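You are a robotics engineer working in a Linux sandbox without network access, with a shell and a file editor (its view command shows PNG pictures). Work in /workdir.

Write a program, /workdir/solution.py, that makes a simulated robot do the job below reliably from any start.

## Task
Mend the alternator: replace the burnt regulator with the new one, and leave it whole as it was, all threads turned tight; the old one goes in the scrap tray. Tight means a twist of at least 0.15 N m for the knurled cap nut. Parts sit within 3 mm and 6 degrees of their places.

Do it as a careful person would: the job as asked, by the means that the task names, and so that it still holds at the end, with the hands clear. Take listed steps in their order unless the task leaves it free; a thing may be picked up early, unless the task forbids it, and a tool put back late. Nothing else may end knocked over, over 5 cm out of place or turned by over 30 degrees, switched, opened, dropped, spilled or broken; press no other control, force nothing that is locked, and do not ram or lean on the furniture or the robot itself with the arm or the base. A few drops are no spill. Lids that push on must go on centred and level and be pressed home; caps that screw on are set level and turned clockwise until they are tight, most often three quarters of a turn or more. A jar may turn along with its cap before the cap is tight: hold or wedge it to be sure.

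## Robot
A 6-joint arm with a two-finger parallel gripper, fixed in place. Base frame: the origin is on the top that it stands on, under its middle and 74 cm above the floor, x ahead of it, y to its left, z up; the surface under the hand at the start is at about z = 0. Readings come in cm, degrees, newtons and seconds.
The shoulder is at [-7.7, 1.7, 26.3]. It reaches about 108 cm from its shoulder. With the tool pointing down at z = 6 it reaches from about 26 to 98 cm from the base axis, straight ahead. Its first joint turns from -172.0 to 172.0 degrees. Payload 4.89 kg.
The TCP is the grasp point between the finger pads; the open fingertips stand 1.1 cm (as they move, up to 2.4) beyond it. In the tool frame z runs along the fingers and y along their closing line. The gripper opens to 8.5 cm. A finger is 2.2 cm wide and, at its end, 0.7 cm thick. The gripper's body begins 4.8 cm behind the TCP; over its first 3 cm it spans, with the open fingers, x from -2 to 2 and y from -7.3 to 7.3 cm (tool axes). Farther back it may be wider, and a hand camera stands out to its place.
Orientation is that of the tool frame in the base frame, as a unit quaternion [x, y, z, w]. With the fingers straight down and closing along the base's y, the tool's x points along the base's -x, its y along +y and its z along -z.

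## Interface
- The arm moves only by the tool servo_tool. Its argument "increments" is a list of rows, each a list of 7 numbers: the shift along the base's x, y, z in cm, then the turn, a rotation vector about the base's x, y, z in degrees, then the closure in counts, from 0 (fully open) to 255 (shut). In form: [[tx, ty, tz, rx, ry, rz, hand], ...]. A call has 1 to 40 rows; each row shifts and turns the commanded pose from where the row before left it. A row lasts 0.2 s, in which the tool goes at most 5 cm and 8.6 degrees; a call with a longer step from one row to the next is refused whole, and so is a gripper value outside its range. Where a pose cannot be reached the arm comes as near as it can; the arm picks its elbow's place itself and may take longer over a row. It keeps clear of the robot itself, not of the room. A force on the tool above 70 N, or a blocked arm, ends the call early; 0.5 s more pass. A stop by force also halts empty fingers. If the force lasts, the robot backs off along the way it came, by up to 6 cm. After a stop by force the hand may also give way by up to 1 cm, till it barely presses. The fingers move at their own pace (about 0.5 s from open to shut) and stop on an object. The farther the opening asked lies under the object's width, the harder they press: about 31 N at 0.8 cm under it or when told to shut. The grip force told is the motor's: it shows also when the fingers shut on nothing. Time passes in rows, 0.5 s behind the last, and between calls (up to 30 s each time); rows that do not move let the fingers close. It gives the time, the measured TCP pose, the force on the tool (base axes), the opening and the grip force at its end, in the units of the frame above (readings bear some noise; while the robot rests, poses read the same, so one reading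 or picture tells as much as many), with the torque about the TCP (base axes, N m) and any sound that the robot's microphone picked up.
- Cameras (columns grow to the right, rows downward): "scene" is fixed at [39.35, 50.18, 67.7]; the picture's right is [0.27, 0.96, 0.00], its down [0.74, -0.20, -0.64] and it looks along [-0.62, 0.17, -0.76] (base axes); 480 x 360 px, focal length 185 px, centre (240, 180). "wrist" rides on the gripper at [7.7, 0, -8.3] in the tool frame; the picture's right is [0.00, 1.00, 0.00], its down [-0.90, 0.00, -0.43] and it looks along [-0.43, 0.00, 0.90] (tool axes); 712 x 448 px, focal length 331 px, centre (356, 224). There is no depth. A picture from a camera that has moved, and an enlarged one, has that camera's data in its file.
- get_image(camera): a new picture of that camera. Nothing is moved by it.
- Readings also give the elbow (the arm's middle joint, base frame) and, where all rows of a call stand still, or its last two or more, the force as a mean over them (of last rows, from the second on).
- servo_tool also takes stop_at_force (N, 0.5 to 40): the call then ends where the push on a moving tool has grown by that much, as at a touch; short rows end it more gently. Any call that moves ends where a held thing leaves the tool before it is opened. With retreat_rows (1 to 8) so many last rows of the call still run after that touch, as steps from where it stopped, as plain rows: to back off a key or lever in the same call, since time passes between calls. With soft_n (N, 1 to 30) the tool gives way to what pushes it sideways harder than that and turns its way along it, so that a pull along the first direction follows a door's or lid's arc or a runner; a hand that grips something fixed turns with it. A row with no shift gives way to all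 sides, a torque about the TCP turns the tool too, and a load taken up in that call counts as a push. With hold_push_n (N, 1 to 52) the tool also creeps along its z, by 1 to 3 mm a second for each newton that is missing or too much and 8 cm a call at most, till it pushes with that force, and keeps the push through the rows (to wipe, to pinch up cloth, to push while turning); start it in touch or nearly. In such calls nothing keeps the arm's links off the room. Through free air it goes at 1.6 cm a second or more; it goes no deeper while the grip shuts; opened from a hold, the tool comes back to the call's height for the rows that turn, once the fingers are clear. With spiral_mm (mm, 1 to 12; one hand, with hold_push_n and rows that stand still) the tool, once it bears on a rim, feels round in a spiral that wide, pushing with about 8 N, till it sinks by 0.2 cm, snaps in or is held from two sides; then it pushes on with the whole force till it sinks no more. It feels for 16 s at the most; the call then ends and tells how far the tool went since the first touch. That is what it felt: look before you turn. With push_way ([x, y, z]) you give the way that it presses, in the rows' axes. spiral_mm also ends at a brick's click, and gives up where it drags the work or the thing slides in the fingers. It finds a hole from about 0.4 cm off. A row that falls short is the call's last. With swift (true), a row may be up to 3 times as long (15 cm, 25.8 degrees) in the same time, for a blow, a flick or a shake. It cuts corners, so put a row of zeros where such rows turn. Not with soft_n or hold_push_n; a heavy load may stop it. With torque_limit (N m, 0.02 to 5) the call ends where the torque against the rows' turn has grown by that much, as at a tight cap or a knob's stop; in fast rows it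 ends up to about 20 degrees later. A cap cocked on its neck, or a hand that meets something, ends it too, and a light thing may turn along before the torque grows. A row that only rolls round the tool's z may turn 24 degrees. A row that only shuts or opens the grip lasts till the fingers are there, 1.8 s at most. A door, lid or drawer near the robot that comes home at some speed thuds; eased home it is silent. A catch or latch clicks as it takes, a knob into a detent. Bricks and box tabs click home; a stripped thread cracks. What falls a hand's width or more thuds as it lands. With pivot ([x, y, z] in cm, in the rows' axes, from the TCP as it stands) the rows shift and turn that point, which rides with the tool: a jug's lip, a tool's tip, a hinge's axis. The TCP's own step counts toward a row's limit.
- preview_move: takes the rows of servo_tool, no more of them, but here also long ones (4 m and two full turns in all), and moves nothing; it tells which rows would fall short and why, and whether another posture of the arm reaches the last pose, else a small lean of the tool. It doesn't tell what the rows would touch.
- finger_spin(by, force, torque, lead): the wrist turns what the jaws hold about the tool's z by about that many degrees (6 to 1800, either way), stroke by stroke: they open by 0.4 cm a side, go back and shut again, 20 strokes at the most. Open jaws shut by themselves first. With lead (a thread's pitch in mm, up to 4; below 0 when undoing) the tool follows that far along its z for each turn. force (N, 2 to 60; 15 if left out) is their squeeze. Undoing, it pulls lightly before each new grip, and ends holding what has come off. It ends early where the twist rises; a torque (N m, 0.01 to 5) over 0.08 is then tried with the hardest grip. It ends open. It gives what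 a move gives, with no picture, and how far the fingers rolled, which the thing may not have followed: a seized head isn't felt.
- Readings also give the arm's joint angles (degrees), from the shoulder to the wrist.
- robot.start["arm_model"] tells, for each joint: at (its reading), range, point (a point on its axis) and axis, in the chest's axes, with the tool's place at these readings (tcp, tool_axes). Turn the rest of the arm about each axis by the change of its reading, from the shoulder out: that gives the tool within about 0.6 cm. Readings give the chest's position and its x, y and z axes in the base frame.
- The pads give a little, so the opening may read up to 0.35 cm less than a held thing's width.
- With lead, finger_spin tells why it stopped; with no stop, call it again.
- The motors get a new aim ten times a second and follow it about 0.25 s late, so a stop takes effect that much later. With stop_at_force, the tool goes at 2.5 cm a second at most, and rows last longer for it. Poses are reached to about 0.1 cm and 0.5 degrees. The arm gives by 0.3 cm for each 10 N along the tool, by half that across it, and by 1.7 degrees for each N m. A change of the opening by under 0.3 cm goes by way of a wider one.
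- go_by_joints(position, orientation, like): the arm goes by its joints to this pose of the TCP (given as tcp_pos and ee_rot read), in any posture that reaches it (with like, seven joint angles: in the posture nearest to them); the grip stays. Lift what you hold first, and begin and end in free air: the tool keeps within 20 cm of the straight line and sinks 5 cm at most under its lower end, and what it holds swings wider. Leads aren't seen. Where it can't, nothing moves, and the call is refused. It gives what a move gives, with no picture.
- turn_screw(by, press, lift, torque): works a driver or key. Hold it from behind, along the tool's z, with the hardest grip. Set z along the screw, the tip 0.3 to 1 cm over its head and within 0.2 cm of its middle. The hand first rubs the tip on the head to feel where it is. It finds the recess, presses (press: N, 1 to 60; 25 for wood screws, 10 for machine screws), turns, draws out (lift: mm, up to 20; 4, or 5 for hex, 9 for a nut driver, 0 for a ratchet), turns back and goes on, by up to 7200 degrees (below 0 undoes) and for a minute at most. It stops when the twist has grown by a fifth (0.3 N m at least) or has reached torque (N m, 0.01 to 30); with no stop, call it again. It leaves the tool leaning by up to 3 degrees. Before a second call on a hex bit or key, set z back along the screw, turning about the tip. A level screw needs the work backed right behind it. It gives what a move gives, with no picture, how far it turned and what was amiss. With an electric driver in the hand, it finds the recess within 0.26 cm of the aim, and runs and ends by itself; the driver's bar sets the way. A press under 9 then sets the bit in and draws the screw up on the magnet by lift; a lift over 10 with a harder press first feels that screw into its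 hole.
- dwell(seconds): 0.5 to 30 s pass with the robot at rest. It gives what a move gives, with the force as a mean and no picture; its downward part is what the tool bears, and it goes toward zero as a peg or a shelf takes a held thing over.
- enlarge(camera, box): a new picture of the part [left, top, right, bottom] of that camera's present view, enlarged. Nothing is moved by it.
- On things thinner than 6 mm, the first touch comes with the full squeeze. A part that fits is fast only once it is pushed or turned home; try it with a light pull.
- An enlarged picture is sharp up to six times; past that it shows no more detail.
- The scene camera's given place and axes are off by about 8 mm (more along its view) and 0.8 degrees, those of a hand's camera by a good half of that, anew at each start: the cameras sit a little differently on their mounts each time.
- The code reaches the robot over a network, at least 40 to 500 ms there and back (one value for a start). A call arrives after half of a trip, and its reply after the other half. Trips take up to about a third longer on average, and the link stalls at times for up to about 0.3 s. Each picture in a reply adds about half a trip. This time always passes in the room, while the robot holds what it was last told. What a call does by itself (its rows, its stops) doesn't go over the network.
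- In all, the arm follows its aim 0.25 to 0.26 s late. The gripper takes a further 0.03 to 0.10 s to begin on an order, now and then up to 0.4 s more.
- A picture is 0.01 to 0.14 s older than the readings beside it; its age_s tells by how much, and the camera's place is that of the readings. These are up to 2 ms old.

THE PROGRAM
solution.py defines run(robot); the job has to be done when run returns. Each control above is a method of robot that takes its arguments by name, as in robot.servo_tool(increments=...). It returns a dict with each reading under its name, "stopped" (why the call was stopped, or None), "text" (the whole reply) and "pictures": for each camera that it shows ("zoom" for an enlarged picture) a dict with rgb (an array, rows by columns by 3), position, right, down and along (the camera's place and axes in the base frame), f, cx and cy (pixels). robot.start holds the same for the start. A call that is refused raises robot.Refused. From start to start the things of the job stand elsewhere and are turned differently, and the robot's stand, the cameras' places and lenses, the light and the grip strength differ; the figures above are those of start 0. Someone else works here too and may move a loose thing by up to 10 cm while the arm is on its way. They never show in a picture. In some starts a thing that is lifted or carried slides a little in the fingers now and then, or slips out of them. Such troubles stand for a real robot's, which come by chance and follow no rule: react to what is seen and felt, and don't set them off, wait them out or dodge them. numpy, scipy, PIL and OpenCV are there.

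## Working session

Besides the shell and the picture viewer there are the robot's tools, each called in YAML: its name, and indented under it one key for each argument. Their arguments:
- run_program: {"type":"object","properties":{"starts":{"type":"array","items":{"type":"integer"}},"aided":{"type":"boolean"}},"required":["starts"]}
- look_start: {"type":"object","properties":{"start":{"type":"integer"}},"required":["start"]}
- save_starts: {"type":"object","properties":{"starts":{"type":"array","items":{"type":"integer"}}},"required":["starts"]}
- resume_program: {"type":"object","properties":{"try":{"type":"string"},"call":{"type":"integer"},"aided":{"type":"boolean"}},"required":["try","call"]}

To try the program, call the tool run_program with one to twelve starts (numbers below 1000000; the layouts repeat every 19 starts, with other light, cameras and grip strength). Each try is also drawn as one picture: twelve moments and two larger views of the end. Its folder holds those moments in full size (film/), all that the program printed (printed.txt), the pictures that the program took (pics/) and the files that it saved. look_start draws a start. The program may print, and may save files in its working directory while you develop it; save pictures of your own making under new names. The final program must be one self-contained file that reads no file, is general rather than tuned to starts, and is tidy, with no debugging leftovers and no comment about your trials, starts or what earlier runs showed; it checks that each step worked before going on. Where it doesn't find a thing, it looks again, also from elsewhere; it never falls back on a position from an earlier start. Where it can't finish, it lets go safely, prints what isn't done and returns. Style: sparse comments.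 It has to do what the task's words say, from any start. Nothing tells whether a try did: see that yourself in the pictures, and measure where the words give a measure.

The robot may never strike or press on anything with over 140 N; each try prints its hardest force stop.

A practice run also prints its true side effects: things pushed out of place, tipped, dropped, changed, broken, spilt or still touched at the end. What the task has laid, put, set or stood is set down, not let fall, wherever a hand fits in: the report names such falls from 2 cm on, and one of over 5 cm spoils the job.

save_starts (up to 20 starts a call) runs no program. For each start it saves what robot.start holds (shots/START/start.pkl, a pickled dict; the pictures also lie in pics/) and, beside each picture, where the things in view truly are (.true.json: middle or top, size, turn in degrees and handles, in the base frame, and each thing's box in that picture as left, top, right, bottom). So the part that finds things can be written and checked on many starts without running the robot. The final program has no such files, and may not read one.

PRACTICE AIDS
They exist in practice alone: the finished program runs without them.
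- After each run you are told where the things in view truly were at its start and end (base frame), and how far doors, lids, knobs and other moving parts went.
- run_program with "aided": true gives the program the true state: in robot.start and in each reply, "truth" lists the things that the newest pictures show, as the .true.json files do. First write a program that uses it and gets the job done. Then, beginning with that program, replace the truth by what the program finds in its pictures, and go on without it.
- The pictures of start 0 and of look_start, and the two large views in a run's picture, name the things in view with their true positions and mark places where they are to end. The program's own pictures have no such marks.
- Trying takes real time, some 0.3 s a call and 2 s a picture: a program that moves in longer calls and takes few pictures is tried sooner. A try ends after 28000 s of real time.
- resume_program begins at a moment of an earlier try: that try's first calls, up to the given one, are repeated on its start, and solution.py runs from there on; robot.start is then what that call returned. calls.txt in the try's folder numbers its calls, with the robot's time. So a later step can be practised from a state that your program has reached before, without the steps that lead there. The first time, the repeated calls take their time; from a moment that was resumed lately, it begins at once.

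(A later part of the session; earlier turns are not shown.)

```bash
cd /workdir && cat src/p1.py src/p2.py src/p3.py
```

```text
"""Replace the burnt regulator of an alternator. Lengths in cm, angles in degrees, poses as 4x4 matrices."""
from contextlib import suppress
from functools import cached_property
from itertools import combinations, product
from typing import NamedTuple

import cv2
import numpy as np
from numpy.linalg import inv, norm
from scipy import ndimage
from scipy.optimize import least_squares
from scipy.spatial import cKDTree
from scipy.spatial.distance import cdist
from scipy.spatial.transform import Rotation

X, Y, Z = np.eye(3)


class Trouble(Exception):
    """A step did not work."""


class NoWay(Trouble):
    """The arm cannot get there."""


class Dropped(Trouble):
    """The held part has left the fingers."""


# ---------------------------------------------------------------- geometry

def shift(x, y, z):
    T = np.eye(4)
    T[:3, 3] = x, y, z
    return T


def turn(rotvec):
    T = np.eye(4)
    T[:3, :3] = cv2.Rodrigues(np.radians(np.asarray(rotvec, float)))[0]
    return T


def flat(x, y, z, yaw=0.0):
    return shift(x, y, z) @ turn(yaw * Z)


def pointing_down(x, y, z, yaw):
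    return flat(x, y, z, yaw) @ turn(180 * Y)


def nudge(six):
    return shift(*six[:3]) @ turn(six[3:])


def raised(T, by):
    return shift(0, 0, by) @ T


def backed(T, by):
    return T @ shift(0, 0, -by)


def moved_to(T, point):
    return shift(*(point - T[:3, 3])) @ T


def apply(T, points):
    return np.asarray(points, float) @ T[:3, :3].T + T[:3, 3]


def rotvec_of(T):
    return Rotation.from_matrix(T[:3, :3]).as_rotvec(degrees=True)


def blend(A, B, share):
    return moved_to(turn(share * rotvec_of(B @ inv(A))) @ A, A[:3, 3] + share * (B[:3, 3] - A[:3, 3]))


def gap(A, B):
    return norm(A[:3, 3] - B[:3, 3])


def unit(v):
    return v / np.maximum(norm(v, axis=-1, keepdims=True), 1e-9)


def bearing(v):
    return np.degrees(np.arctan2(v[1], v[0]))


def heading(angle):
    return np.array([np.cos(np.radians(angle)), np.sin(np.radians(angle))])


def wrap(angle):
    return (angle + 180) % 360 - 180


def between(a, b):
    return np.degrees(np.arctan2(norm(np.cross(a, b)), np.dot(a, b)))


def swing(a, b):
    """The shortest turn that takes direction a to direction b."""
    axis = np.cross(a, b)
    return turn(between(a, b) * (unit(axis) if norm(axis) > 1e-8 else X))


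def tilt_of(T):
    return between(T[:3, 2], Z)


def ring(radius, z, centre=(0, 0), n=72):
    return np.c_[centre + radius * heading(np.arange(n) * 360 / n).T, np.full(n, z)]


def corners(xs, ys, zs):
    return np.array(list(product(xs, ys, zs)), float)


def rounded(half_x, half_y, radius, z):
    arc = ring(radius, z, n=24) @ turn(7.5 * Z)[:3, :3]
    return arc + np.sign(arc) * [half_x - radius, half_y - radius, 0]


# ---------------------------------------------------------------- the arm

FULL_OPENING = 8.5
ROLL_LIMIT = 171
MAX_ROWS = 40
EMPTY = 0.15


def fingertip(opening):
    """How far the fingertips stand beyond the TCP."""
    return np.sqrt(5.715 ** 2 - (opening / 2 - 0.55) ** 2) - 3.29


def hand_boxes(opening):
    h, tip = opening / 2, fingertip(opening)
    one_side = [corners((-1.1, 1.1), (h, h + 0.7), (tip - 3.75, tip)),
                corners((-0.8, 0.8), (h + 0.7, h + 1.45), (tip - 4, tip - 1.3)),
                np.r_[corners((-1.4, 1.4), (h + 0.5, h + 2.2), (tip - 3.9,)),
                      corners((-2, 2), (h - 0.1, h + 2.2), (tip - 4.6,)),
                      corners((-2, 2), (0.4, 3), (-6,))],
                np.r_[corners((-1.4, 1.4), (h + 1.5, h + 3.6), (tip - 4.2,)),
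                      corners((-1.4, 1.4), (2, h / 2 + 5.6), (-6,))]]
    return one_side + [box * [1, -1, 1] for box in one_side] + [corners((-2.2, 2.2), (-3.8, 3.8), (-6, -4.8))]


def stays_above(T, opening):
    """Whether the hand at this pose keeps above z = 0 without leaning too far."""
    if between(T[:3, 2], -Z) > 56:
        return False
    camera = corners((5, 11), (-3, 3), [-6.5])
    return apply(T, np.concatenate(hand_boxes(opening) + [camera]))[:, 2].min() > -0.12


class Grasp(NamedTuple):
    """The tool's pose in a part's frame, and the side that is up when the part is put down from it.
    A part can be fitted only from a grasp with no flaw."""
    tool: np.ndarray
    width: float
    up: np.ndarray = Z
    flaw: float = 0


class Arm:
    def __init__(self, robot):
        self.robot = robot
        self.reading = robot.start
        self.aim = self.pose
        self.samples = 1
        self.opening_asked = FULL_OPENING
        model = robot.start["arm_model"]
        points, axes = np.array(model["point"]), np.array(model["axis"])
        self.foot = points[0, :2] + robot.start["chest position"][:2]
        self.hand_length = (model["tcp"] - points[5]) @ axes[6]
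        wrist = model["tcp"] - self.hand_length * axes[6]
        self.side_step = (wrist - points[0]) @ axes[1]
        self.wrist_length = (points[4] - wrist) @ axes[5]

    @property
    def pose(self):
        T = shift(*self.reading["tcp_pos"])
        T[:3, :3] = Rotation.from_quat(self.reading["ee_rot"]).as_matrix()
        return T

    @property
    def opening(self):
        return self.reading["gripper_width"]

    def wrist(self, T):
        """The wrist's centre, the shoulder's axis and the tool's x at no roll."""
        centre = T[:3, 3] - self.hand_length * T[:3, 2]
        out = centre[:2] - self.foot
        pan = bearing(out) - np.degrees(np.arcsin(min(1, self.side_step / norm(out))))
        across = np.r_[heading(pan + 90), 0]
        return centre, across, unit(np.cross(across, T[:3, 2]))

    def roll(self, T):
        back = self.wrist(T)[2]
        return np.degrees(np.arctan2(-back @ T[:3, 1], back @ T[:3, 0]))

    def rolled(self, T, roll):
        return T @ turn((roll - self.roll(T)) * Z)

    def radius(self, T):
        return norm(self.wrist(T)[0][:2] - self.foot)

    def in_range(self, T):
        return abs(self.roll(T)) < ROLL_LIMIT and 29 < self.radius(T) < 90

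    def reaches(self, *poses):
        if not all(map(self.in_range, poses)):
            return False
        way = [self.aim]
        for T in poses:
            way += self.arc(way[-1], T, np.linspace(0.25, 1, 4))
        try:
            return not self.robot.preview_move(increments=self.rows(way[1:])).get("would fall short")
        except self.robot.Refused:
            return False

    def balls(self, T, opening):
        """The hand and the wrist as rows of x, y, z and radius."""
        h, tip = opening / 2, fingertip(opening)
        side = np.array([[0.7, h + 0.35, tip - 0.4, 0.45], [-0.7, h + 0.35, tip - 0.4, 0.45],
                         [0.5, h + 0.7, tip - 2, 0.75], [-0.5, h + 0.7, tip - 2, 0.75],
                         [0, h + 1.4, tip - 5, 1.8], [0, h / 2 + 3.3, -6, 2.1]])
        body = np.array([[0, 0, -8.5, 3.8], [0, 0, -13, 4.2], [0, 0, -18, 4.6], [8, 0, -9.2, 2.7], [5, 0, -12, 2]])
        hand = np.r_[side, side * [1, -1, 1, 1], body]
        centre, across, back = self.wrist(T)
        knuckle = centre + self.wrist_length * back
        joints = [centre, knuckle, knuckle - across * self.side_step / 2, knuckle - across * self.side_step]
        return np.r_[np.c_[apply(T, hand[:, :3]), hand[:, 3]], np.c_[joints, np.full(4, 6.5)]]

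    def arc(self, A, B, shares):
        """Poses from A to B that go round the base and keep the wrist's roll in range."""
        a, b = A[:2, 3] - self.foot, B[:2, 3] - self.foot
        roll_a, roll_b = self.roll(A), self.roll(B)
        poses = []
        for s in shares:
            xy = self.foot + (norm(a) + s * (norm(b) - norm(a))) * heading(bearing(a) + s * wrap(bearing(b) - bearing(a)))
            leaning = swing(A[:3, 2], (1 - s) * A[:3, 2] + s * B[:3, 2]) @ A
            T = moved_to(leaning, np.r_[xy, (1 - s) * A[2, 3] + s * B[2, 3]])
            poses.append(self.rolled(T, roll_a + s * (roll_b - roll_a)))
        return poses

    def rows(self, poses):
        closure = float(np.clip(255 * (1 - self.opening_asked / FULL_OPENING), 0, 255))
        return [[*(B[:3, 3] - A[:3, 3]).tolist(), *rotvec_of(B @ inv(A)).tolist(), closure]
                for A, B in zip([self.aim] + poses, poses)]

    def send(self, poses, **options):
        """Runs one row a pose. Tells whether the tool got to the last one."""
        holding = self.opening_asked == 0 and self.opening > EMPTY
        self.reading = self.robot.servo_tool(increments=self.rows(poses), **options)
        stopped = self.reading["stopped"] or ""
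        arrived = not stopped and "out of reach" not in self.reading["text"]
        if arrived:
            self.aim = poses[-1]
            if not options and norm(self.reading["wrist_force"]) < 2.5:
                # The commanded pose is not reported; the readings scatter about it.
                self.samples += 1
                self.aim = blend(self.aim, self.pose, max(1 / self.samples, 0.2))
        elif "row's line" in stopped:
            nearest = min([self.aim] + poses, key=lambda T: gap(T, self.pose))
            way = unit(poses[-1][:3, 3] - self.aim[:3, 3])
            self.aim = shift(*way * ((self.pose - nearest)[:3, 3] @ way)) @ nearest
        else:
            self.aim, self.samples = self.pose, 1
        if gap(self.aim, self.pose) > 0.6:
            self.aim, self.samples = self.pose, 1
        if "left the tool" in stopped or (holding and self.opening < EMPTY):
            raise Dropped("a part slipped out of the fingers")
        return arrived

    def follow(self, way, step=3.0, **options):
        """Goes through these poses, setting off and arriving gently."""
        way = [self.aim] + list(way)
        lengths = [max(gap(A, B) / step, norm(rotvec_of(B @ inv(A))) / 8, 1e-6) for A, B in zip(way, way[1:])]
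        marks = np.r_[0, np.cumsum(lengths)]
        paces = np.ones(int(np.ceil(marks[-1])))
        if marks[-1] * step > 1 and step > 1:
            paces = np.r_[0.3, 0.65, paces[1:], 0.7, 0.35]
        places = np.interp(np.cumsum(paces) / paces.sum() * marks[-1], marks, np.arange(len(way)))
        legs = np.minimum(places.astype(int), len(way) - 2)
        poses = [blend(way[i], way[i + 1], s - i) for i, s in zip(legs, places)]
        return all(self.send(poses[i:i + MAX_ROWS], **options) for i in range(0, len(poses), MAX_ROWS))

    def move(self, T, step=3.0):
        return self.follow([T], step)

    def feel(self, T, force, step=0.12):
        """Creeps toward T. Tells whether something was touched on the way."""
        return not self.follow([T], step, stop_at_force=force)

    def settle(self, T):
        """Goes to T and takes out what the motors leave of the sideways error."""
        self.move(T, 1.5)
        for _ in range(2):
            miss = (T - self.pose)[:2, 3]
            if norm(miss) < 0.06:
                break
            self.move(shift(*0.6 * miss, 0) @ self.aim)

    def grip(self, opening):
        self.opening_asked = opening
        self.reading = self.robot.servo_tool(increments=[[0.0] * 6 + self.rows([self.aim])[0][6:]])

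    def spin(self, **how):
        self.reading = self.robot.finger_spin(**how)
        self.aim, self.samples = self.pose, 1
        self.opening_asked = 0 if self.reading["grip_force"] > 3 else self.opening
        return self.reading["stopped"] or ""

    def force(self):
        self.reading = self.robot.dwell(seconds=0.6)
        return np.array(self.reading.get("mean force", self.reading["wrist_force"]))


# ---------------------------------------------------------------- pictures

BENCH_TINT = np.array([0.82, 1.0, 0.81], np.float32)


def camera_pose(picture):
    T = shift(*picture["position"])
    T[:3, :3] = Rotation.from_matrix(np.c_[picture["right"], picture["down"], picture["along"]]).as_matrix()
    return T


def white_balance(picture):
    """Gains that give the bench's paint its own tint, whatever the camera's cast."""
    rgb = picture["rgb"].reshape(-1, 3).astype(np.float32)
    tint = rgb / np.maximum(rgb[:, 1:2], 1)
    green = (rgb[:, 1] > 40) & (tint[:, [0, 2]].max(1) < 0.96) & (tint.min(1) > 0.6)
    return BENCH_TINT / np.median(tint[green], axis=0) if green.mean() > 0.02 else np.ones(3, np.float32)


def fill(image, pixels, value=1):
    hull = cv2.convexHull(np.round(np.clip(pixels, -1e4, 1e4) * 16).astype(np.int32))
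    cv2.fillConvexPoly(image, hull, value, shift=4)


class View:
    def __init__(self, picture, pose, gains, tool=None, opening=None):
        self.pose, self.tool, self.opening = pose, tool, opening
        self.f = picture["f"]
        self.centre = np.array([picture["cx"], picture["cy"]]) - 0.5
        rgb = cv2.GaussianBlur(picture["rgb"].astype(np.float32), (0, 0), 0.7) * gains
        self.r, self.g, self.b = cv2.split(rgb)
        self.size = np.array(self.r.shape[::-1])
        self.masks = {}

    @property
    def eye(self):
        return self.pose[:3, 3]

    def project(self, points):
        q = (points - self.eye) @ self.pose[:3, :3]
        return q[..., :2] / np.maximum(q[..., 2:], 0.1) * self.f + self.centre

    def scale(self, point):
        """Pixels to a cm at this point."""
        return self.f / max((point - self.eye) @ self.pose[:3, 2], 1)

    def ray(self, pixel):
        return unit(self.pose[:3, :3] @ np.r_[(pixel - self.centre) / self.f, 1])

    def at_height(self, pixel, z):
        ray = self.ray(pixel)
        return self.eye + ray * (z - self.eye[2]) / min(ray[2], -1e-3)

    def sample(self, image, pixels):
        at = [pixels[..., 1], pixels[..., 0]]
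        return ndimage.map_coordinates(np.asarray(image, np.float32), at, order=1)

    def share(self, image, points):
        """The mean of an image over those of the points that are in sight."""
        pixels = self.project(points)
        return self.sample(image * self.open, pixels).sum() / max(self.sample(self.open, pixels).sum(), 1)

    def in_sight(self, points):
        return self.sample(self.open, self.project(points)).mean()

    @cached_property
    def open(self):
        """The pixels that the hand does not cover."""
        hand = np.zeros(self.r.shape, np.uint8)
        if self.tool is not None:
            for box in hand_boxes(self.opening):
                fill(hand, self.project(apply(self.tool, box)))
            hand = cv2.dilate(hand, np.ones((3, 3), np.uint8), iterations=round(self.f / 110))
        return hand == 0

    def hide(self, points):
        hidden = np.zeros(self.r.shape, np.uint8)
        fill(hidden, self.project(points))
        self.open = self.open & (hidden == 0)

    def level(self, name):
        """An image that is higher inside a thing of this colour than around it."""
        r, g, b = self.r, self.g, self.b
        return {"red": lambda: r - np.maximum(g, b), "blue": lambda: b - (r + g) / 2, "yellow": lambda: g - b,
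                "brown": lambda: 2 * (r - g) - abs(g - b), "grey": lambda: 2 * (r - g),
                "white": lambda: r, "dark": lambda: -(r + g + b) / 3}[name]()

    def mask(self, name):
        if name not in self.masks:
            r, g, b = self.r, self.g, self.b
            rules = {
                "red": lambda: (r > 1.45 * np.maximum(g, b)) & (r - g > 22) & (abs(g - b) < 0.3 * (r - g)),
                "reddish": lambda: (r > 1.35 * g) & (r - g > 18) & (g - b < 0.9 * (r - g)) & (b - g < 0.3 * (r - g)),
                "blue": lambda: (b > 1.4 * r) & (b > 1.15 * g) & (b - r > 15),
                "brown": lambda: (r > 1.21 * g) & (r < 1.75 * g) & (r - g > 5) & (g > b - 2) & (g - b < r - g),
                "yellow": lambda: (r > 1.1 * g) & (g > 1.5 * b) & (r < 1.7 * g) & (r > 40),
                "bench": lambda: (r < 0.94 * g) & (b < 0.93 * g) & (r > 0.68 * g) & (b > 0.66 * g) & (g > 28),
                "grey": lambda: (r > 0.93 * g) & (r < 1.25 * g + 3) & (b > 0.72 * g - 3) & (b < 1.3 * g + 3)}
            self.masks[name] = rules[name]() & self.open
        return self.masks[name]

    def blobs(self, colour, bridge=1):
        """The outlines of the patches of this colour, each with its middle and area."""
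        mask = cv2.morphologyEx(self.mask(colour).astype(np.uint8), cv2.MORPH_OPEN, np.ones((2, 2), np.uint8), anchor=(0, 0))
        mask &= self.mask(colour)
        labels, _ = ndimage.label(cv2.dilate(mask, np.ones((3, 3), np.uint8), iterations=bridge))
        found = []
        for n, box in enumerate(ndimage.find_objects(labels), 1):
            rows, columns = np.nonzero((labels[box] == n) & self.mask(colour)[box])
            if len(rows) >= 10:
                hull = cv2.convexHull(np.c_[columns + box[1].start, rows + box[0].start].astype(np.float32))
                m = cv2.moments(hull)
                if m["m00"] > 0:
                    area = m["m00"] + cv2.arcLength(hull, True) / 2
                    found.append((hull[:, 0], np.array([m["m10"], m["m01"]]) / m["m00"], area))
        return found

    def true_area(self, area, point):
        """The cross-section of a thing at this point that covers so many pixels."""
        return area / self.scale(point) ** 2 * (unit(point - self.eye) @ self.pose[:3, 2])


class Outline:
    """A convex piece of a part: a solid, or a mark that shows from the side it faces."""

    def __init__(self, points, colour, facing=None, weight=1.0):
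        self.points, self.colour, self.facing, self.weight = points, colour, facing, weight

    def shows(self, view, T, least=0.25):
        if self.facing is None:
            return True
        return unit(view.eye - apply(T, self.points.mean(0))) @ T[:3, :3] @ self.facing > least

    def rim(self, view, T):
        """Points spread round the outline as this view has it, and their outward normals in the picture."""
        pixels = view.project(apply(T, self.points))
        order = cv2.convexHull(pixels.astype(np.float32), returnPoints=False)[:, 0]
        order = np.r_[order, order[0]]
        sides = np.diff(pixels[order], axis=0)
        marks = np.r_[0, np.cumsum(norm(sides, axis=1))]
        count = int(np.clip(marks[-1] / 3, 16, 200))
        at = (np.arange(count) + 0.5) / count * marks[-1]
        points = np.stack([np.interp(at, marks, self.points[order, k]) for k in range(3)], 1)
        along = unit(sides[np.searchsorted(marks, at) - 1])
        return points, along[:, ::-1] * [1, -1]


def match_edges(view, outlines, T, reach):
    """Seeks each outline's edge within reach. Gives model points, normals, edge pixels and weights."""
    span = max(reach * view.scale(T[:3, 3]), 2.5)
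    offsets = np.arange(-np.ceil(span) - 1, np.ceil(span) + 1.1, 0.5)
    solids = {o: cv2.convexHull(view.project(apply(T, o.points)).astype(np.float32))
              for o in outlines if o.facing is None}
    matches = []
    for outline in outlines:
        if not outline.weight or not outline.shows(view, T):
            continue
        points, normals = outline.rim(view, T)
        pixels = view.project(apply(T, points))
        keep = view.sample(view.open, pixels) > 0.99
        for other, hull in solids.items():
            if outline in solids and other is not outline:
                keep &= [cv2.pointPolygonTest(hull, p, True) < -1 for p in pixels.tolist()]
        points, normals, pixels = points[keep], normals[keep], pixels[keep]
        lines = pixels[:, None] + offsets[:, None] * normals[:, None]
        profile, clear = view.sample(view.level(outline.colour), lines), view.sample(view.open, lines) > 0.99
        fall = (profile[:, :-2] - profile[:, 2:]) * (clear[:, :-2] & clear[:, 2:])
        best = 1 + np.argmax((fall * np.exp(-0.5 * (offsets[1:-1] / span) ** 2))[:, 1:-1], axis=1)
        before, peak, after = (fall[np.arange(len(best)), best + k] for k in (-1, 0, 1))
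        fine = np.clip(0.25 * (after - before) / np.maximum(2 * peak - before - after, 1e-3), -0.5, 0.5)
        edges = pixels + (offsets[best + 1] + fine)[:, None] * normals
        matches.append((points, normals, edges, outline.weight * np.clip(peak / 3 - 0.4, 0, 1)))
    return [np.concatenate(column) for column in zip(*matches)]


def edge_misses(view, T, match):
    """How far the edges lie from the model, in units of what is normal for a good fit."""
    points, normals, edges, _ = match
    return ((view.project(apply(T, points)) - edges) * normals).sum(1) / (0.3 + 0.02 * view.scale(T[:3, 3]))


def softened(misses):
    return np.sign(misses) * np.sqrt(np.log1p(misses ** 2))


def fit_edges(views, outlines, T, slack, pivot=None, reach=0.5):
    """Refines a pose. slack tells how far it may be off, along and about the pivot's axes.
    Gives the pose and the share of the outline that was found where it belongs."""
    pivot = shift(*T[:3, 3]) if pivot is None else pivot
    rest = inv(pivot) @ T

    def posed(x):
        return pivot @ nudge(x * slack) @ rest

    def cost(x):
        return np.concatenate([x * 2] + [softened(edge_misses(v, posed(x), m) / blur) * m[3] * np.sqrt(blur)
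                                         for v, m in zip(views, matches)])

    x = np.zeros(6)
    for span in np.geomspace(reach, 0.08, 4):
        blur = max(1, span / 0.1)
        matches = [match_edges(v, outlines, posed(x), span) for v in views]
        x = least_squares(cost, x, max_nfev=15).x
    good = np.concatenate([(abs(edge_misses(v, posed(x), m)) < 2.2) & (m[3] > 0.2) for v, m in zip(views, matches)])
    return posed(x), good.sum() / max(len(good), 25)


class Eyes:
    def __init__(self, robot, arm):
        self.robot, self.arm = robot, arm
        first = robot.start["pictures"]
        self.mount = inv(arm.pose) @ camera_pose(first["wrist"])
        self.gains = {name: white_balance(first[name]) for name in ("scene", "wrist")}
        self.plain = {name: View(first[name], camera_pose(first[name]), self.gains[name]) for name in self.gains}

    def picture(self, camera, pose, points):
        """A picture, enlarged about these points if there are any."""
        if points is not None:
            plain = self.plain[camera]
            plain.pose = pose
            pixels = plain.project(points)
            half = np.clip((np.ptp(pixels, axis=0) / plain.size).max(), 0.25, 1) * plain.size / 2
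            middle = np.clip((pixels.min(0) + pixels.max(0)) / 2, half, plain.size - half)
            if half[0] < 0.45 * plain.size[0]:
                box = np.round(np.r_[middle - half, middle + half]).astype(int).tolist()
                return self.robot.enlarge(camera=camera, box=box)["pictures"]["zoom"]
        return self.robot.get_image(camera=camera)["pictures"][camera]

    def scene(self, points=None):
        pose = self.plain["scene"].pose
        return View(self.picture("scene", pose, points), pose, self.gains["scene"])

    def look(self, points=None, balance=False):
        tool = self.arm.pose
        picture = self.picture("wrist", tool @ self.mount, points)
        if balance:
            self.gains["wrist"] = white_balance(picture)
        return View(picture, tool @ self.mount, self.gains["wrist"], tool, self.arm.opening)

    def aim_at(self, point, yaw, height, slant):
        """A pose of the tool, pointing down, from which the camera sees this point at such a slant."""
        T = pointing_down(0, 0, height, yaw)
        camera = T @ self.mount
        sight = np.r_[np.tan(np.radians(slant)) * heading(yaw), -1]
        spot = camera[:3, 3] + sight * (point[2] - camera[2, 3]) / sight[2]
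        return shift(*(point - spot)[:2], 0) @ T

    def calibrate(self, views, site, outlines, places):
        """Finds the camera's true place on the hand together with the pose of a fixed site,
        from views of things that stand at known places of that site."""
        mount = self.mount

        def posed(x):
            self.mount = mount @ nudge(x[:6])
            for view in views:
                view.pose = view.tool @ self.mount
            return site @ flat(x[6], x[7], 0, x[8])

        def rough(x):
            T = posed(x)
            return np.concatenate([x[:6] * 2] + [view.project(apply(T @ place, middle)) - pixel
                                                 for view, place, pixel in sightings])

        def fine(x):
            T = posed(x)
            return np.concatenate([x[:6] * 4] + [softened(edge_misses(view, T @ place, m) / 2) * m[3]
                                                 for (view, place, _), m in zip(sightings, matches)])

        points = outlines[0].points
        middle = (points.min(0) + points.max(0)) / 2
        sightings = []
        for view, place in product(views, places):
            point = apply(site @ place, middle)
            if view.in_sight(apply(site @ place, points * [1.6, 1.6, 1])) > 0.97:
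                sightings += [(view, place, pixel) for _, pixel, area in view.blobs(outlines[0].colour)
                              if norm(view.at_height(pixel, point[2]) - point) < 3.5 and 2.8 < view.true_area(area, point) < 7.5]
        if len(sightings) < 7:
            raise Trouble("the cap nuts were not seen from enough sides")
        x = least_squares(rough, np.zeros(9), loss="soft_l1", f_scale=2).x
        for reach in (0.4, 0.2):
            T = posed(x)
            matches = [match_edges(view, outlines, T @ place, reach) for view, place, _ in sightings]
            x = least_squares(fine, x, max_nfev=20).x
        T = posed(x)
        misses = np.concatenate([edge_misses(view, T @ place, m) for (view, place, _), m in zip(sightings, matches)])
        if np.median(abs(misses)) > 1.5:
            self.mount = mount
            raise Trouble("the views of the cap nuts do not agree")
        return T
```

```bash
cd /workdir && cat src/p5.py && sed -n 1,260p src/p6.py
```

```text
def nut_pairs(view, tolerance):
    """Frames of the alternator as pairs of red patches suggest them, the likeliest first."""
    spots = [(view.at_height(pixel, COVER_TOP + 0.8), area) for _, pixel, area in view.blobs("red")]
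    spots = [point for point, area in spots if 2 < view.true_area(area, point) < 9]
    pairs = []
    for a, b in combinations(spots, 2):
        site = flat(*(a + b)[:2] / 2, 0, bearing(b - a))
        miss = abs(norm(b - a) - np.ptp(STUDS))
        cover = view.share(view.mask("grey") & (view.g < 130), apply(site, ring(2.2, COVER_TOP)))
        plate = view.share(view.mask("yellow"), apply(site, np.r_[ring(6.7, 0.5), corners((-6, 6), (-6, 6), [0.5] * 9)]))
        if miss < tolerance and cover > 0.4:
            pairs.append((miss - cover - 5 * min(plate, 0.2), site))
    return [site for _, site in sorted(pairs, key=lambda pair: pair[0])]


# ---------------------------------------------------------------- the bench

TALLEST = 28.0


def offsets(balls, columns, margin):
    """For each ball and each column about them: how far it is to the side, and how far the ball is above it."""
    reach = balls[:, 3:] + margin
    low, high = (balls[:, :2] - reach).min(0), (balls[:, :2] + reach).max(0)
    columns = columns[((columns[:, :2] > low) & (columns[:, :2] < high)).all(1)]
    return cdist(balls[:, :2], columns[:, :2]), balls[:, 2:3] - columns[:, 2]


def room_round(balls, columns, margin):
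    aside, above = offsets(balls, columns, margin)
    return np.hypot(aside, np.maximum(above, 0)).min(1, initial=99) - balls[:, 3]


class Bench:
    """What is in the hand's way, as columns: rows of x, y and top. What was never seen counts as tall."""

    def __init__(self, site, views, parts):
        self.site, self.parts = site, parts
        axis = np.arange(-60, 61)
        self.clutter = apply(site, corners(axis, axis, [TALLEST]))
        for view in views:
            self.carve(view)
        self.clear(site, 11.5)
        axis = np.linspace(-PLATE_HALF, PLATE_HALF, 21)
        plate, body = corners(axis, axis, [PLATE_TOP - 0.1]), corners(axis, axis, [BODY_TOP])
        stand = [plate, ring(3, BODY_BOTTOM)] + LUGS
        body = [body[norm(body[:, :2], axis=1) < BODY_RADIUS], ring(BODY_RADIUS, BODY_TOP)]
        posts = [ring(0.5, 15, (x, 0), 8) for x in STUDS] + [ring(0.5, 15.5, TUBE, 8), ring(0.5, 13.6, n=8)]
        self.alternator = apply(site, np.concatenate(stand + body + posts))

    def carve(self, view):
        """Takes away all through which this view shows the bare bench. Chips in the paint count as bare."""
        labels, _ = ndimage.label(~view.mask("bench"))
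        bare = view.mask("bench") | (np.bincount(labels.ravel()) < (2.5 * view.f / view.eye[2]) ** 2)[labels]
        for z in np.arange(0, min(TALLEST, view.eye[2] - 5), 1.5):
            higher = np.flatnonzero(self.clutter[:, 2] > z)
            points = np.c_[self.clutter[higher, :2], np.full(len(higher), z)]
            self.clutter[higher[view.sample(bare, view.project(points)) > 0.99], 2] = z
        self.clutter = self.clutter[self.clutter[:, 2] > 0]

    def clear(self, T, radius):
        self.clutter = self.clutter[norm(self.clutter[:, :2] - T[:2, 3], axis=1) > radius]

    def mark(self, T, radius):
        self.clutter = np.r_[self.clutter, ring(radius, T[2, 3], T[:2, 3], 24)]

    def known(self, but):
        parts = [apply(part.pose, part.skin) for part in self.parts if part.pose is not None and part is not but]
        return np.concatenate([self.alternator] + parts)

    def columns(self, but):
        return np.r_[self.clutter, self.known(but)]

    def blocks(self, balls, but):
        """Whether these balls meet a known thing. There is room under the alternator's body."""
        known = self.known(but)
        high, low = balls[balls[:, 2] + balls[:, 3] > BODY_BOTTOM], known[known[:, 2] < BODY_TOP - 1]
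        return room_round(high, known, 0).min() < 0 or room_round(balls, low, 0).min() < 0

    def crowding(self, balls, but, margin=3.0):
        room = room_round(balls, self.columns(but), margin)
        return (np.maximum(1 - room / margin, 0) ** 2).sum() + 10 * np.maximum(-room, 0).sum()

    def lift(self, balls, but, margin=2.0):
        """How far these balls must rise to be clear of everything."""
        aside, above = offsets(balls, self.columns(but), margin)
        depth = (balls[:, 3:] + margin) ** 2 - aside ** 2
        over_bench = (margin + balls[:, 3] - balls[:, 2]).max(initial=0)
        return (np.sqrt(depth[depth > 0]) - above[depth > 0]).max(initial=over_bench)

    def free_spots(self, part, start):
        """Bare places for a part, with room for the hand and not far from start, the best first."""
        spots = apply(self.site, np.concatenate([ring(r, 0, n=36) for r in range(12, 32, 2)]))
        room = cKDTree(self.columns(part)[:, :2]).query(spots[:, :2])[0] - part.radius
        walls = cKDTree(self.clutter[self.clutter[:, 2] > 8, :2]).query(spots[:, :2])[0]
        merit = np.minimum(room, 6) + 0.5 * np.minimum(walls, 14) - 0.15 * norm((spots - start)[:, :2], axis=1)
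        return [spots[i] for i in np.argsort(-merit) if room[i] > 1.5]


# ---------------------------------------------------------------- the job

HIGH = 32.0
HOVER = 4.0
SPARE = 1.6
ALL_ROUND = np.arange(0, 360, 30)
PITCH = 1.0
SNUG, TIGHT = 0.16, (0.23, 0.2, 0.175)


class Job:
    def __init__(self, robot):
        self.arm = Arm(robot)
        self.eyes = Eyes(robot, self.arm)
        self.nuts = [Nut(), Nut()]
        self.cover, self.tray = Cover(), Tray()
        self.old = Regulator("burnt regulator", "brown", scorched=True)
        self.new = Regulator("new regulator", "blue", scorched=False)
        self.parts = self.nuts + [self.cover, self.tray, self.old, self.new]
        self.site = self.bench = None
        self.held = self.hold = self.grasp = None
        self.disturbed = set()
        self.blocked = []

    # ---- getting about

    def balls(self, T):
        balls = self.arm.balls(T, self.arm.opening)
        if self.held:
            balls = np.r_[balls, np.pad(apply(T @ self.hold, self.held.skin), ((0, 0), (0, 1)))]
        return balls

    def clear_height(self, T, margin=2.0):
        return min(T[2, 3] + self.bench.lift(self.balls(T), self.held, margin), HIGH + 4) if self.bench else HIGH

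    def travel(self, T):
        """Up, across above everything on the way, and down to T, by feel where room is short."""
        arm = self.arm
        steps = 2 + int(max(gap(arm.aim, T) / 2, abs(arm.roll(T) - arm.roll(arm.aim)) / 10, tilt_of(inv(T) @ arm.aim) / 8))
        path = arm.arc(arm.aim, T, np.linspace(0, 1, steps))
        height = max(map(self.clear_height, path))
        path = [raised(P, height - P[2, 3]) for P in path]
        above = raised(T, self.clear_height(T, margin=0.5) - T[2, 3])
        freely, by_feel = {"step": 1.6 if self.held else 3}, {"step": 0.45, "stop_at_force": 6}
        for leg, how in ((path[:1], freely), (path[1:], freely), ([above], freely), ([T], by_feel)):
            if not np.allclose(leg[-1], arm.aim, atol=0.03) and not arm.follow(leg, **how):
                self.blocked.append(T)
                raise NoWay("the arm was stopped on its way")

    def easiest(self, options, poses, part, opening, extra=lambda option: 0):
        """The option whose poses of the tool are in reach and leave the hand the most room."""
        arm = self.arm

        def cost(option):
            rolls = np.array([arm.roll(T) for T in [arm.aim] + poses(option)])
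            crowding = sum(self.bench.crowding(arm.balls(T, opening), part) for T in poses(option))
            return crowding + abs(np.diff(rolls)).sum() / 300 + ((rolls[1:] / ROLL_LIMIT) ** 6).sum() + extra(option)

        for option in sorted((o for o in options if all(map(arm.in_range, poses(o)))), key=cost)[:30]:
            if arm.reaches(*poses(option)):
                return option
        raise NoWay(f"the arm has no way to where the {part.name} is or goes")

    # ---- looking

    def survey(self):
        """Finds the alternator, first in the scene camera's pictures, else by going round with the hand's."""
        arm, eyes = self.arm, self.eyes
        spots = [site[:2, 3] for view in (eyes.scene(), eyes.look()) for site in nut_pairs(view, 2)[:3]]
        spots += [arm.foot + 45 * heading(bearing(arm.aim[:2, 3] - arm.foot) + a) for a in (0, 35, -35, 70, -70)]
        for spot in spots:
            above = arm.rolled(pointing_down(*spot, HIGH, 0), 0)
            if not arm.reaches(above):
                continue
            self.travel(above)
            for site in nut_pairs(eyes.look(balance=True), 1.2)[:2]:
                try:
                    return self.study(site)
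                except Trouble as trouble:
                    print(trouble)
                    self.bench = None
        raise Trouble("the alternator was not found")

    def study(self, site):
        """Views the alternator from all sides: for its pose, the camera's mount and the room about it."""
        arm, eyes = self.arm, self.eyes
        views = []

        def look_down(T, height, roll):
            self.travel(arm.rolled(pointing_down(*T[:2, 3], height, 0), roll))
            views.append(eyes.look())

        for roll in (-135, -45, 45, 135):
            look_down(site, HIGH, roll)
        site = eyes.calibrate(views, site, self.nuts[0].outlines, NUT_SEATS)
        self.bench = Bench(site, views, self.parts)
        for roll, seat in zip((170, 90, 0, -90), NUT_SEATS * 2):
            look_down(site @ seat, 20, roll)
        site = eyes.calibrate(views, site, self.nuts[0].outlines, NUT_SEATS)
        self.site = max(site, site @ turn(180 * Z), key=lambda T: sum(self.cover.agreement([v], T @ COVER_SEAT) for v in views))
        self.bench = Bench(self.site, views, self.parts)
        for part, seat in zip(self.nuts + [self.cover, self.old], NUT_SEATS + [COVER_SEAT, REGULATOR_SEAT]):
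            part.pose = self.site @ seat
        for part in (self.new, self.tray):
            any(self.sight(part, view) for view in views[:4])

    def off_axis(self, point):
        return norm((point - self.site[:3, 3])[:2])

    def top(self):
        return COVER_TOP if self.is_at(self.cover, COVER_SEAT, play=1) else BODY_TOP

    def floor(self, view, pixel):
        """The height of what a small thing at this pixel would lie on."""
        if self.off_axis(view.at_height(pixel, self.top() + 1)) < BODY_RADIUS:
            return self.top()
        point = view.at_height(pixel, 1.5)
        if self.in_tray(point):
            return TRAY_FLOOR
        return PLATE_TOP if abs(apply(inv(self.site), point)[:2]).max() < PLATE_HALF else 0

    def in_tray(self, points):
        return self.tray.pose is not None and (abs(apply(inv(self.tray.pose), points)) < [5.9, 4.9, 5]).all()

    def is_at(self, part, seat, play=0.25):
        return gap(self.site @ seat, part.pose) < play and part.angle(self.site @ seat, part.pose) < 4

    def stud_under(self, part):
        """The seat of the stud that this part is on, if it is a nut on one."""
        for seat in NUT_SEATS:
            off = inv(self.site @ seat) @ part.pose
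            if part.round and norm(off[:2, 3]) < 0.6 and abs(off[2, 3]) < 1.2 and tilt_of(off) < 10:
                return seat
        return None

    def unclaimed(self, part, points):
        """Which of these points are clear of the other parts that might be taken for this one."""
        others = [other.centre for other in self.nuts + [self.old] if other is not part and isinstance(part, SmallPart)]
        return cdist(np.atleast_2d(points), np.reshape(others, (-1, 3))).min(1, initial=99) > 1.7

    def note(self, part, T, views):
        """Takes T for the part's pose. For a nut on a stud only the height is open."""
        if T is None:
            return False
        part.pose = T
        if self.stud_under(part) is not None:
            seat = self.site @ self.stud_under(part)
            on_thread = part.confirm(views, [seat, raised(seat, THREAD_START - COVER_TOP)], ON_THREAD)
            part.pose = T if on_thread is None else on_thread
        return True

    def sight(self, part, view):
        """Notes where this view shows the part, lying as it did or upright. Tells whether it does."""
        T = None if part.pose is None else part.confirm([view], [part.pose])
        if T is None and part is self.cover:
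            T = part.confirm([view], [self.site @ COVER_SEAT])
        if T is None or gap(T, part.pose) > 0.3:
            found = [U for U in part.sightings(view, self.floor) if self.unclaimed(part, apply(U, part.middle))]
            T = min(found, key=lambda U: gap(U, self.site if part.pose is None else part.pose), default=T)
        return self.note(part, T, [view])

    def face(self, part, point, height, yaws=ALL_ROUND, slant=17, earlier=()):
        """Brings the camera to where nothing hides this point, away from where the earlier views were taken."""
        def hindrance(T):
            eye = (T @ self.eyes.mount)[:3, 3]
            sight = np.linspace([*point, min(part.radius, 2)], [*eye, 0], 10)[2:]
            sameness = sum(max(1 - between(eye - point, view.eye - point) / 45, 0) ** 2 for view in earlier)
            return self.bench.crowding(sight, part, margin=2) + 20 * sameness + T[2, 3] / 5

        poses = [self.eyes.aim_at(point, yaw, z, slant) for yaw in yaws for z in np.arange(height, HIGH + 1, 9)]
        poses = [raised(T, self.clear_height(T) - T[2, 3]) for T in poses]
        self.travel(self.easiest(poses, lambda T: [T], part, self.arm.opening, hindrance))

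    def look_at(self, points):
        view = self.eyes.look(points)
        if points[:, 2].mean() < BODY_BOTTOM:
            view.hide(apply(self.site, np.r_[ring(BODY_RADIUS, BODY_BOTTOM), ring(BODY_RADIUS, self.top())]))
            for lug in LUGS:
                view.hide(apply(self.site, np.r_[lug, lug - Z]))
        return view

    def look_for(self, part):
        """Looks from where the hand is: closely at the part's last place, then all round."""
        return (part.pose is not None and self.sight(part, self.look_at(part.surroundings(part.pose)))
                or self.sight(part, self.eyes.look()))

    def examine(self, part, point):
        """Views a place from three sides, to see whether the part lies there and how."""
        views = []
        self.arm.grip(FULL_OPENING)
        with suppress(NoWay):
            while len(views) < 3:
                self.face(part, point, point[2] + 6 + 1.3 * part.radius, slant=30, earlier=views)
                views.append(self.look_at(point + ring(part.radius + 3, 0)))
        space = point + np.mgrid[-6:6:0.2, -6:6:0.2, -3:6:0.2].reshape(3, -1).T
        return len(views) > 1 and self.note(part, part.solve(views, space[self.unclaimed(part, space)]), views)

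    def lookouts(self, part):
        """Where to look, from what height and at which yaws: at the part's last place, then over the whole bench."""
        far = [(point, HIGH, bearing(point - self.site[:3, 3]) + np.array([180, 150, 210, 120, 240]))
               for point in apply(self.site, np.r_[ring(18, 0, n=6), ring(36, 0, n=8)])]
        if part.pose is None:
            return far
        last, yaw = part.centre, bearing(-self.arm.aim[:3, 0])
        close = (last, last[2] + 5 + 1.6 * part.radius, yaw + ALL_ROUND)
        near = [(last, HIGH - 4, yaw + turned + np.array([0, -30, 30])) for turned in (120, 240, 0)]
        return [close] + near + sorted(far, key=lambda lookout: norm(lookout[0] - last))

    def locate(self, part):
        examined = []
        for point, height, yaws in self.lookouts(part):
            try:
                self.face(part, point, height, yaws)
            except NoWay:
                continue
            if self.look_for(part):
                if part in self.disturbed:
                    self.examine(part, part.centre)
                return
            for trace in [] if part.pose is None else part.traces(self.eyes.look(), self.floor):
                fresh = all(norm(trace - other) > 3 for other in examined)
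                if fresh and norm((trace - part.centre)[:2]) < 30 and self.unclaimed(part, trace):
                    examined.append(trace)
                    if self.examine(part, trace):
                        return
        raise Trouble(f"the {part.name} is nowhere to be seen")

    # ---- handling

    def choose_grasp(self, part, pose, seat=None):
        """A grasp that also suits the part's seat or, where the part lies awkwardly, a makeshift one."""
        def poses(grasp):
            fitted = seat is not None and not grasp.flaw
            return [pose @ grasp.tool] + ([self.site @ seat @ grasp.tool] if fitted else [])

        def free(grasp):
            T, opening = pose @ grasp.tool, grasp.width + SPARE
            return stays_above(T, grasp.width) and not self.bench.blocks(self.arm.balls(T, opening), part)

        def untried(grasp):
            T = backed(pose @ grasp.tool, HOVER)
            return all(gap(T, other) > 1.5 or norm(rotvec_of(inv(other) @ T)) > 25 for other in self.blocked)

        def best(grasps):
            return self.easiest([grasp for grasp in grasps if free(grasp) and untried(grasp)], poses, part,
                                grasps[0].width + SPARE, lambda grasp: grasp.flaw)

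        try:
            return best(part.grasps)
        except NoWay:
            return best(part.pinches)

    def reach_for(self, part, seat=None):
        """Brings the open fingers round the part."""
        arm, hidden = self.arm, False
        for _ in range(5):
            planned = part.pose
            self.grasp = grasp = self.choose_grasp(part, planned, seat)
            arm.grip(grasp.width + SPARE)
            self.travel(backed(planned @ grasp.tool, HOVER))
```

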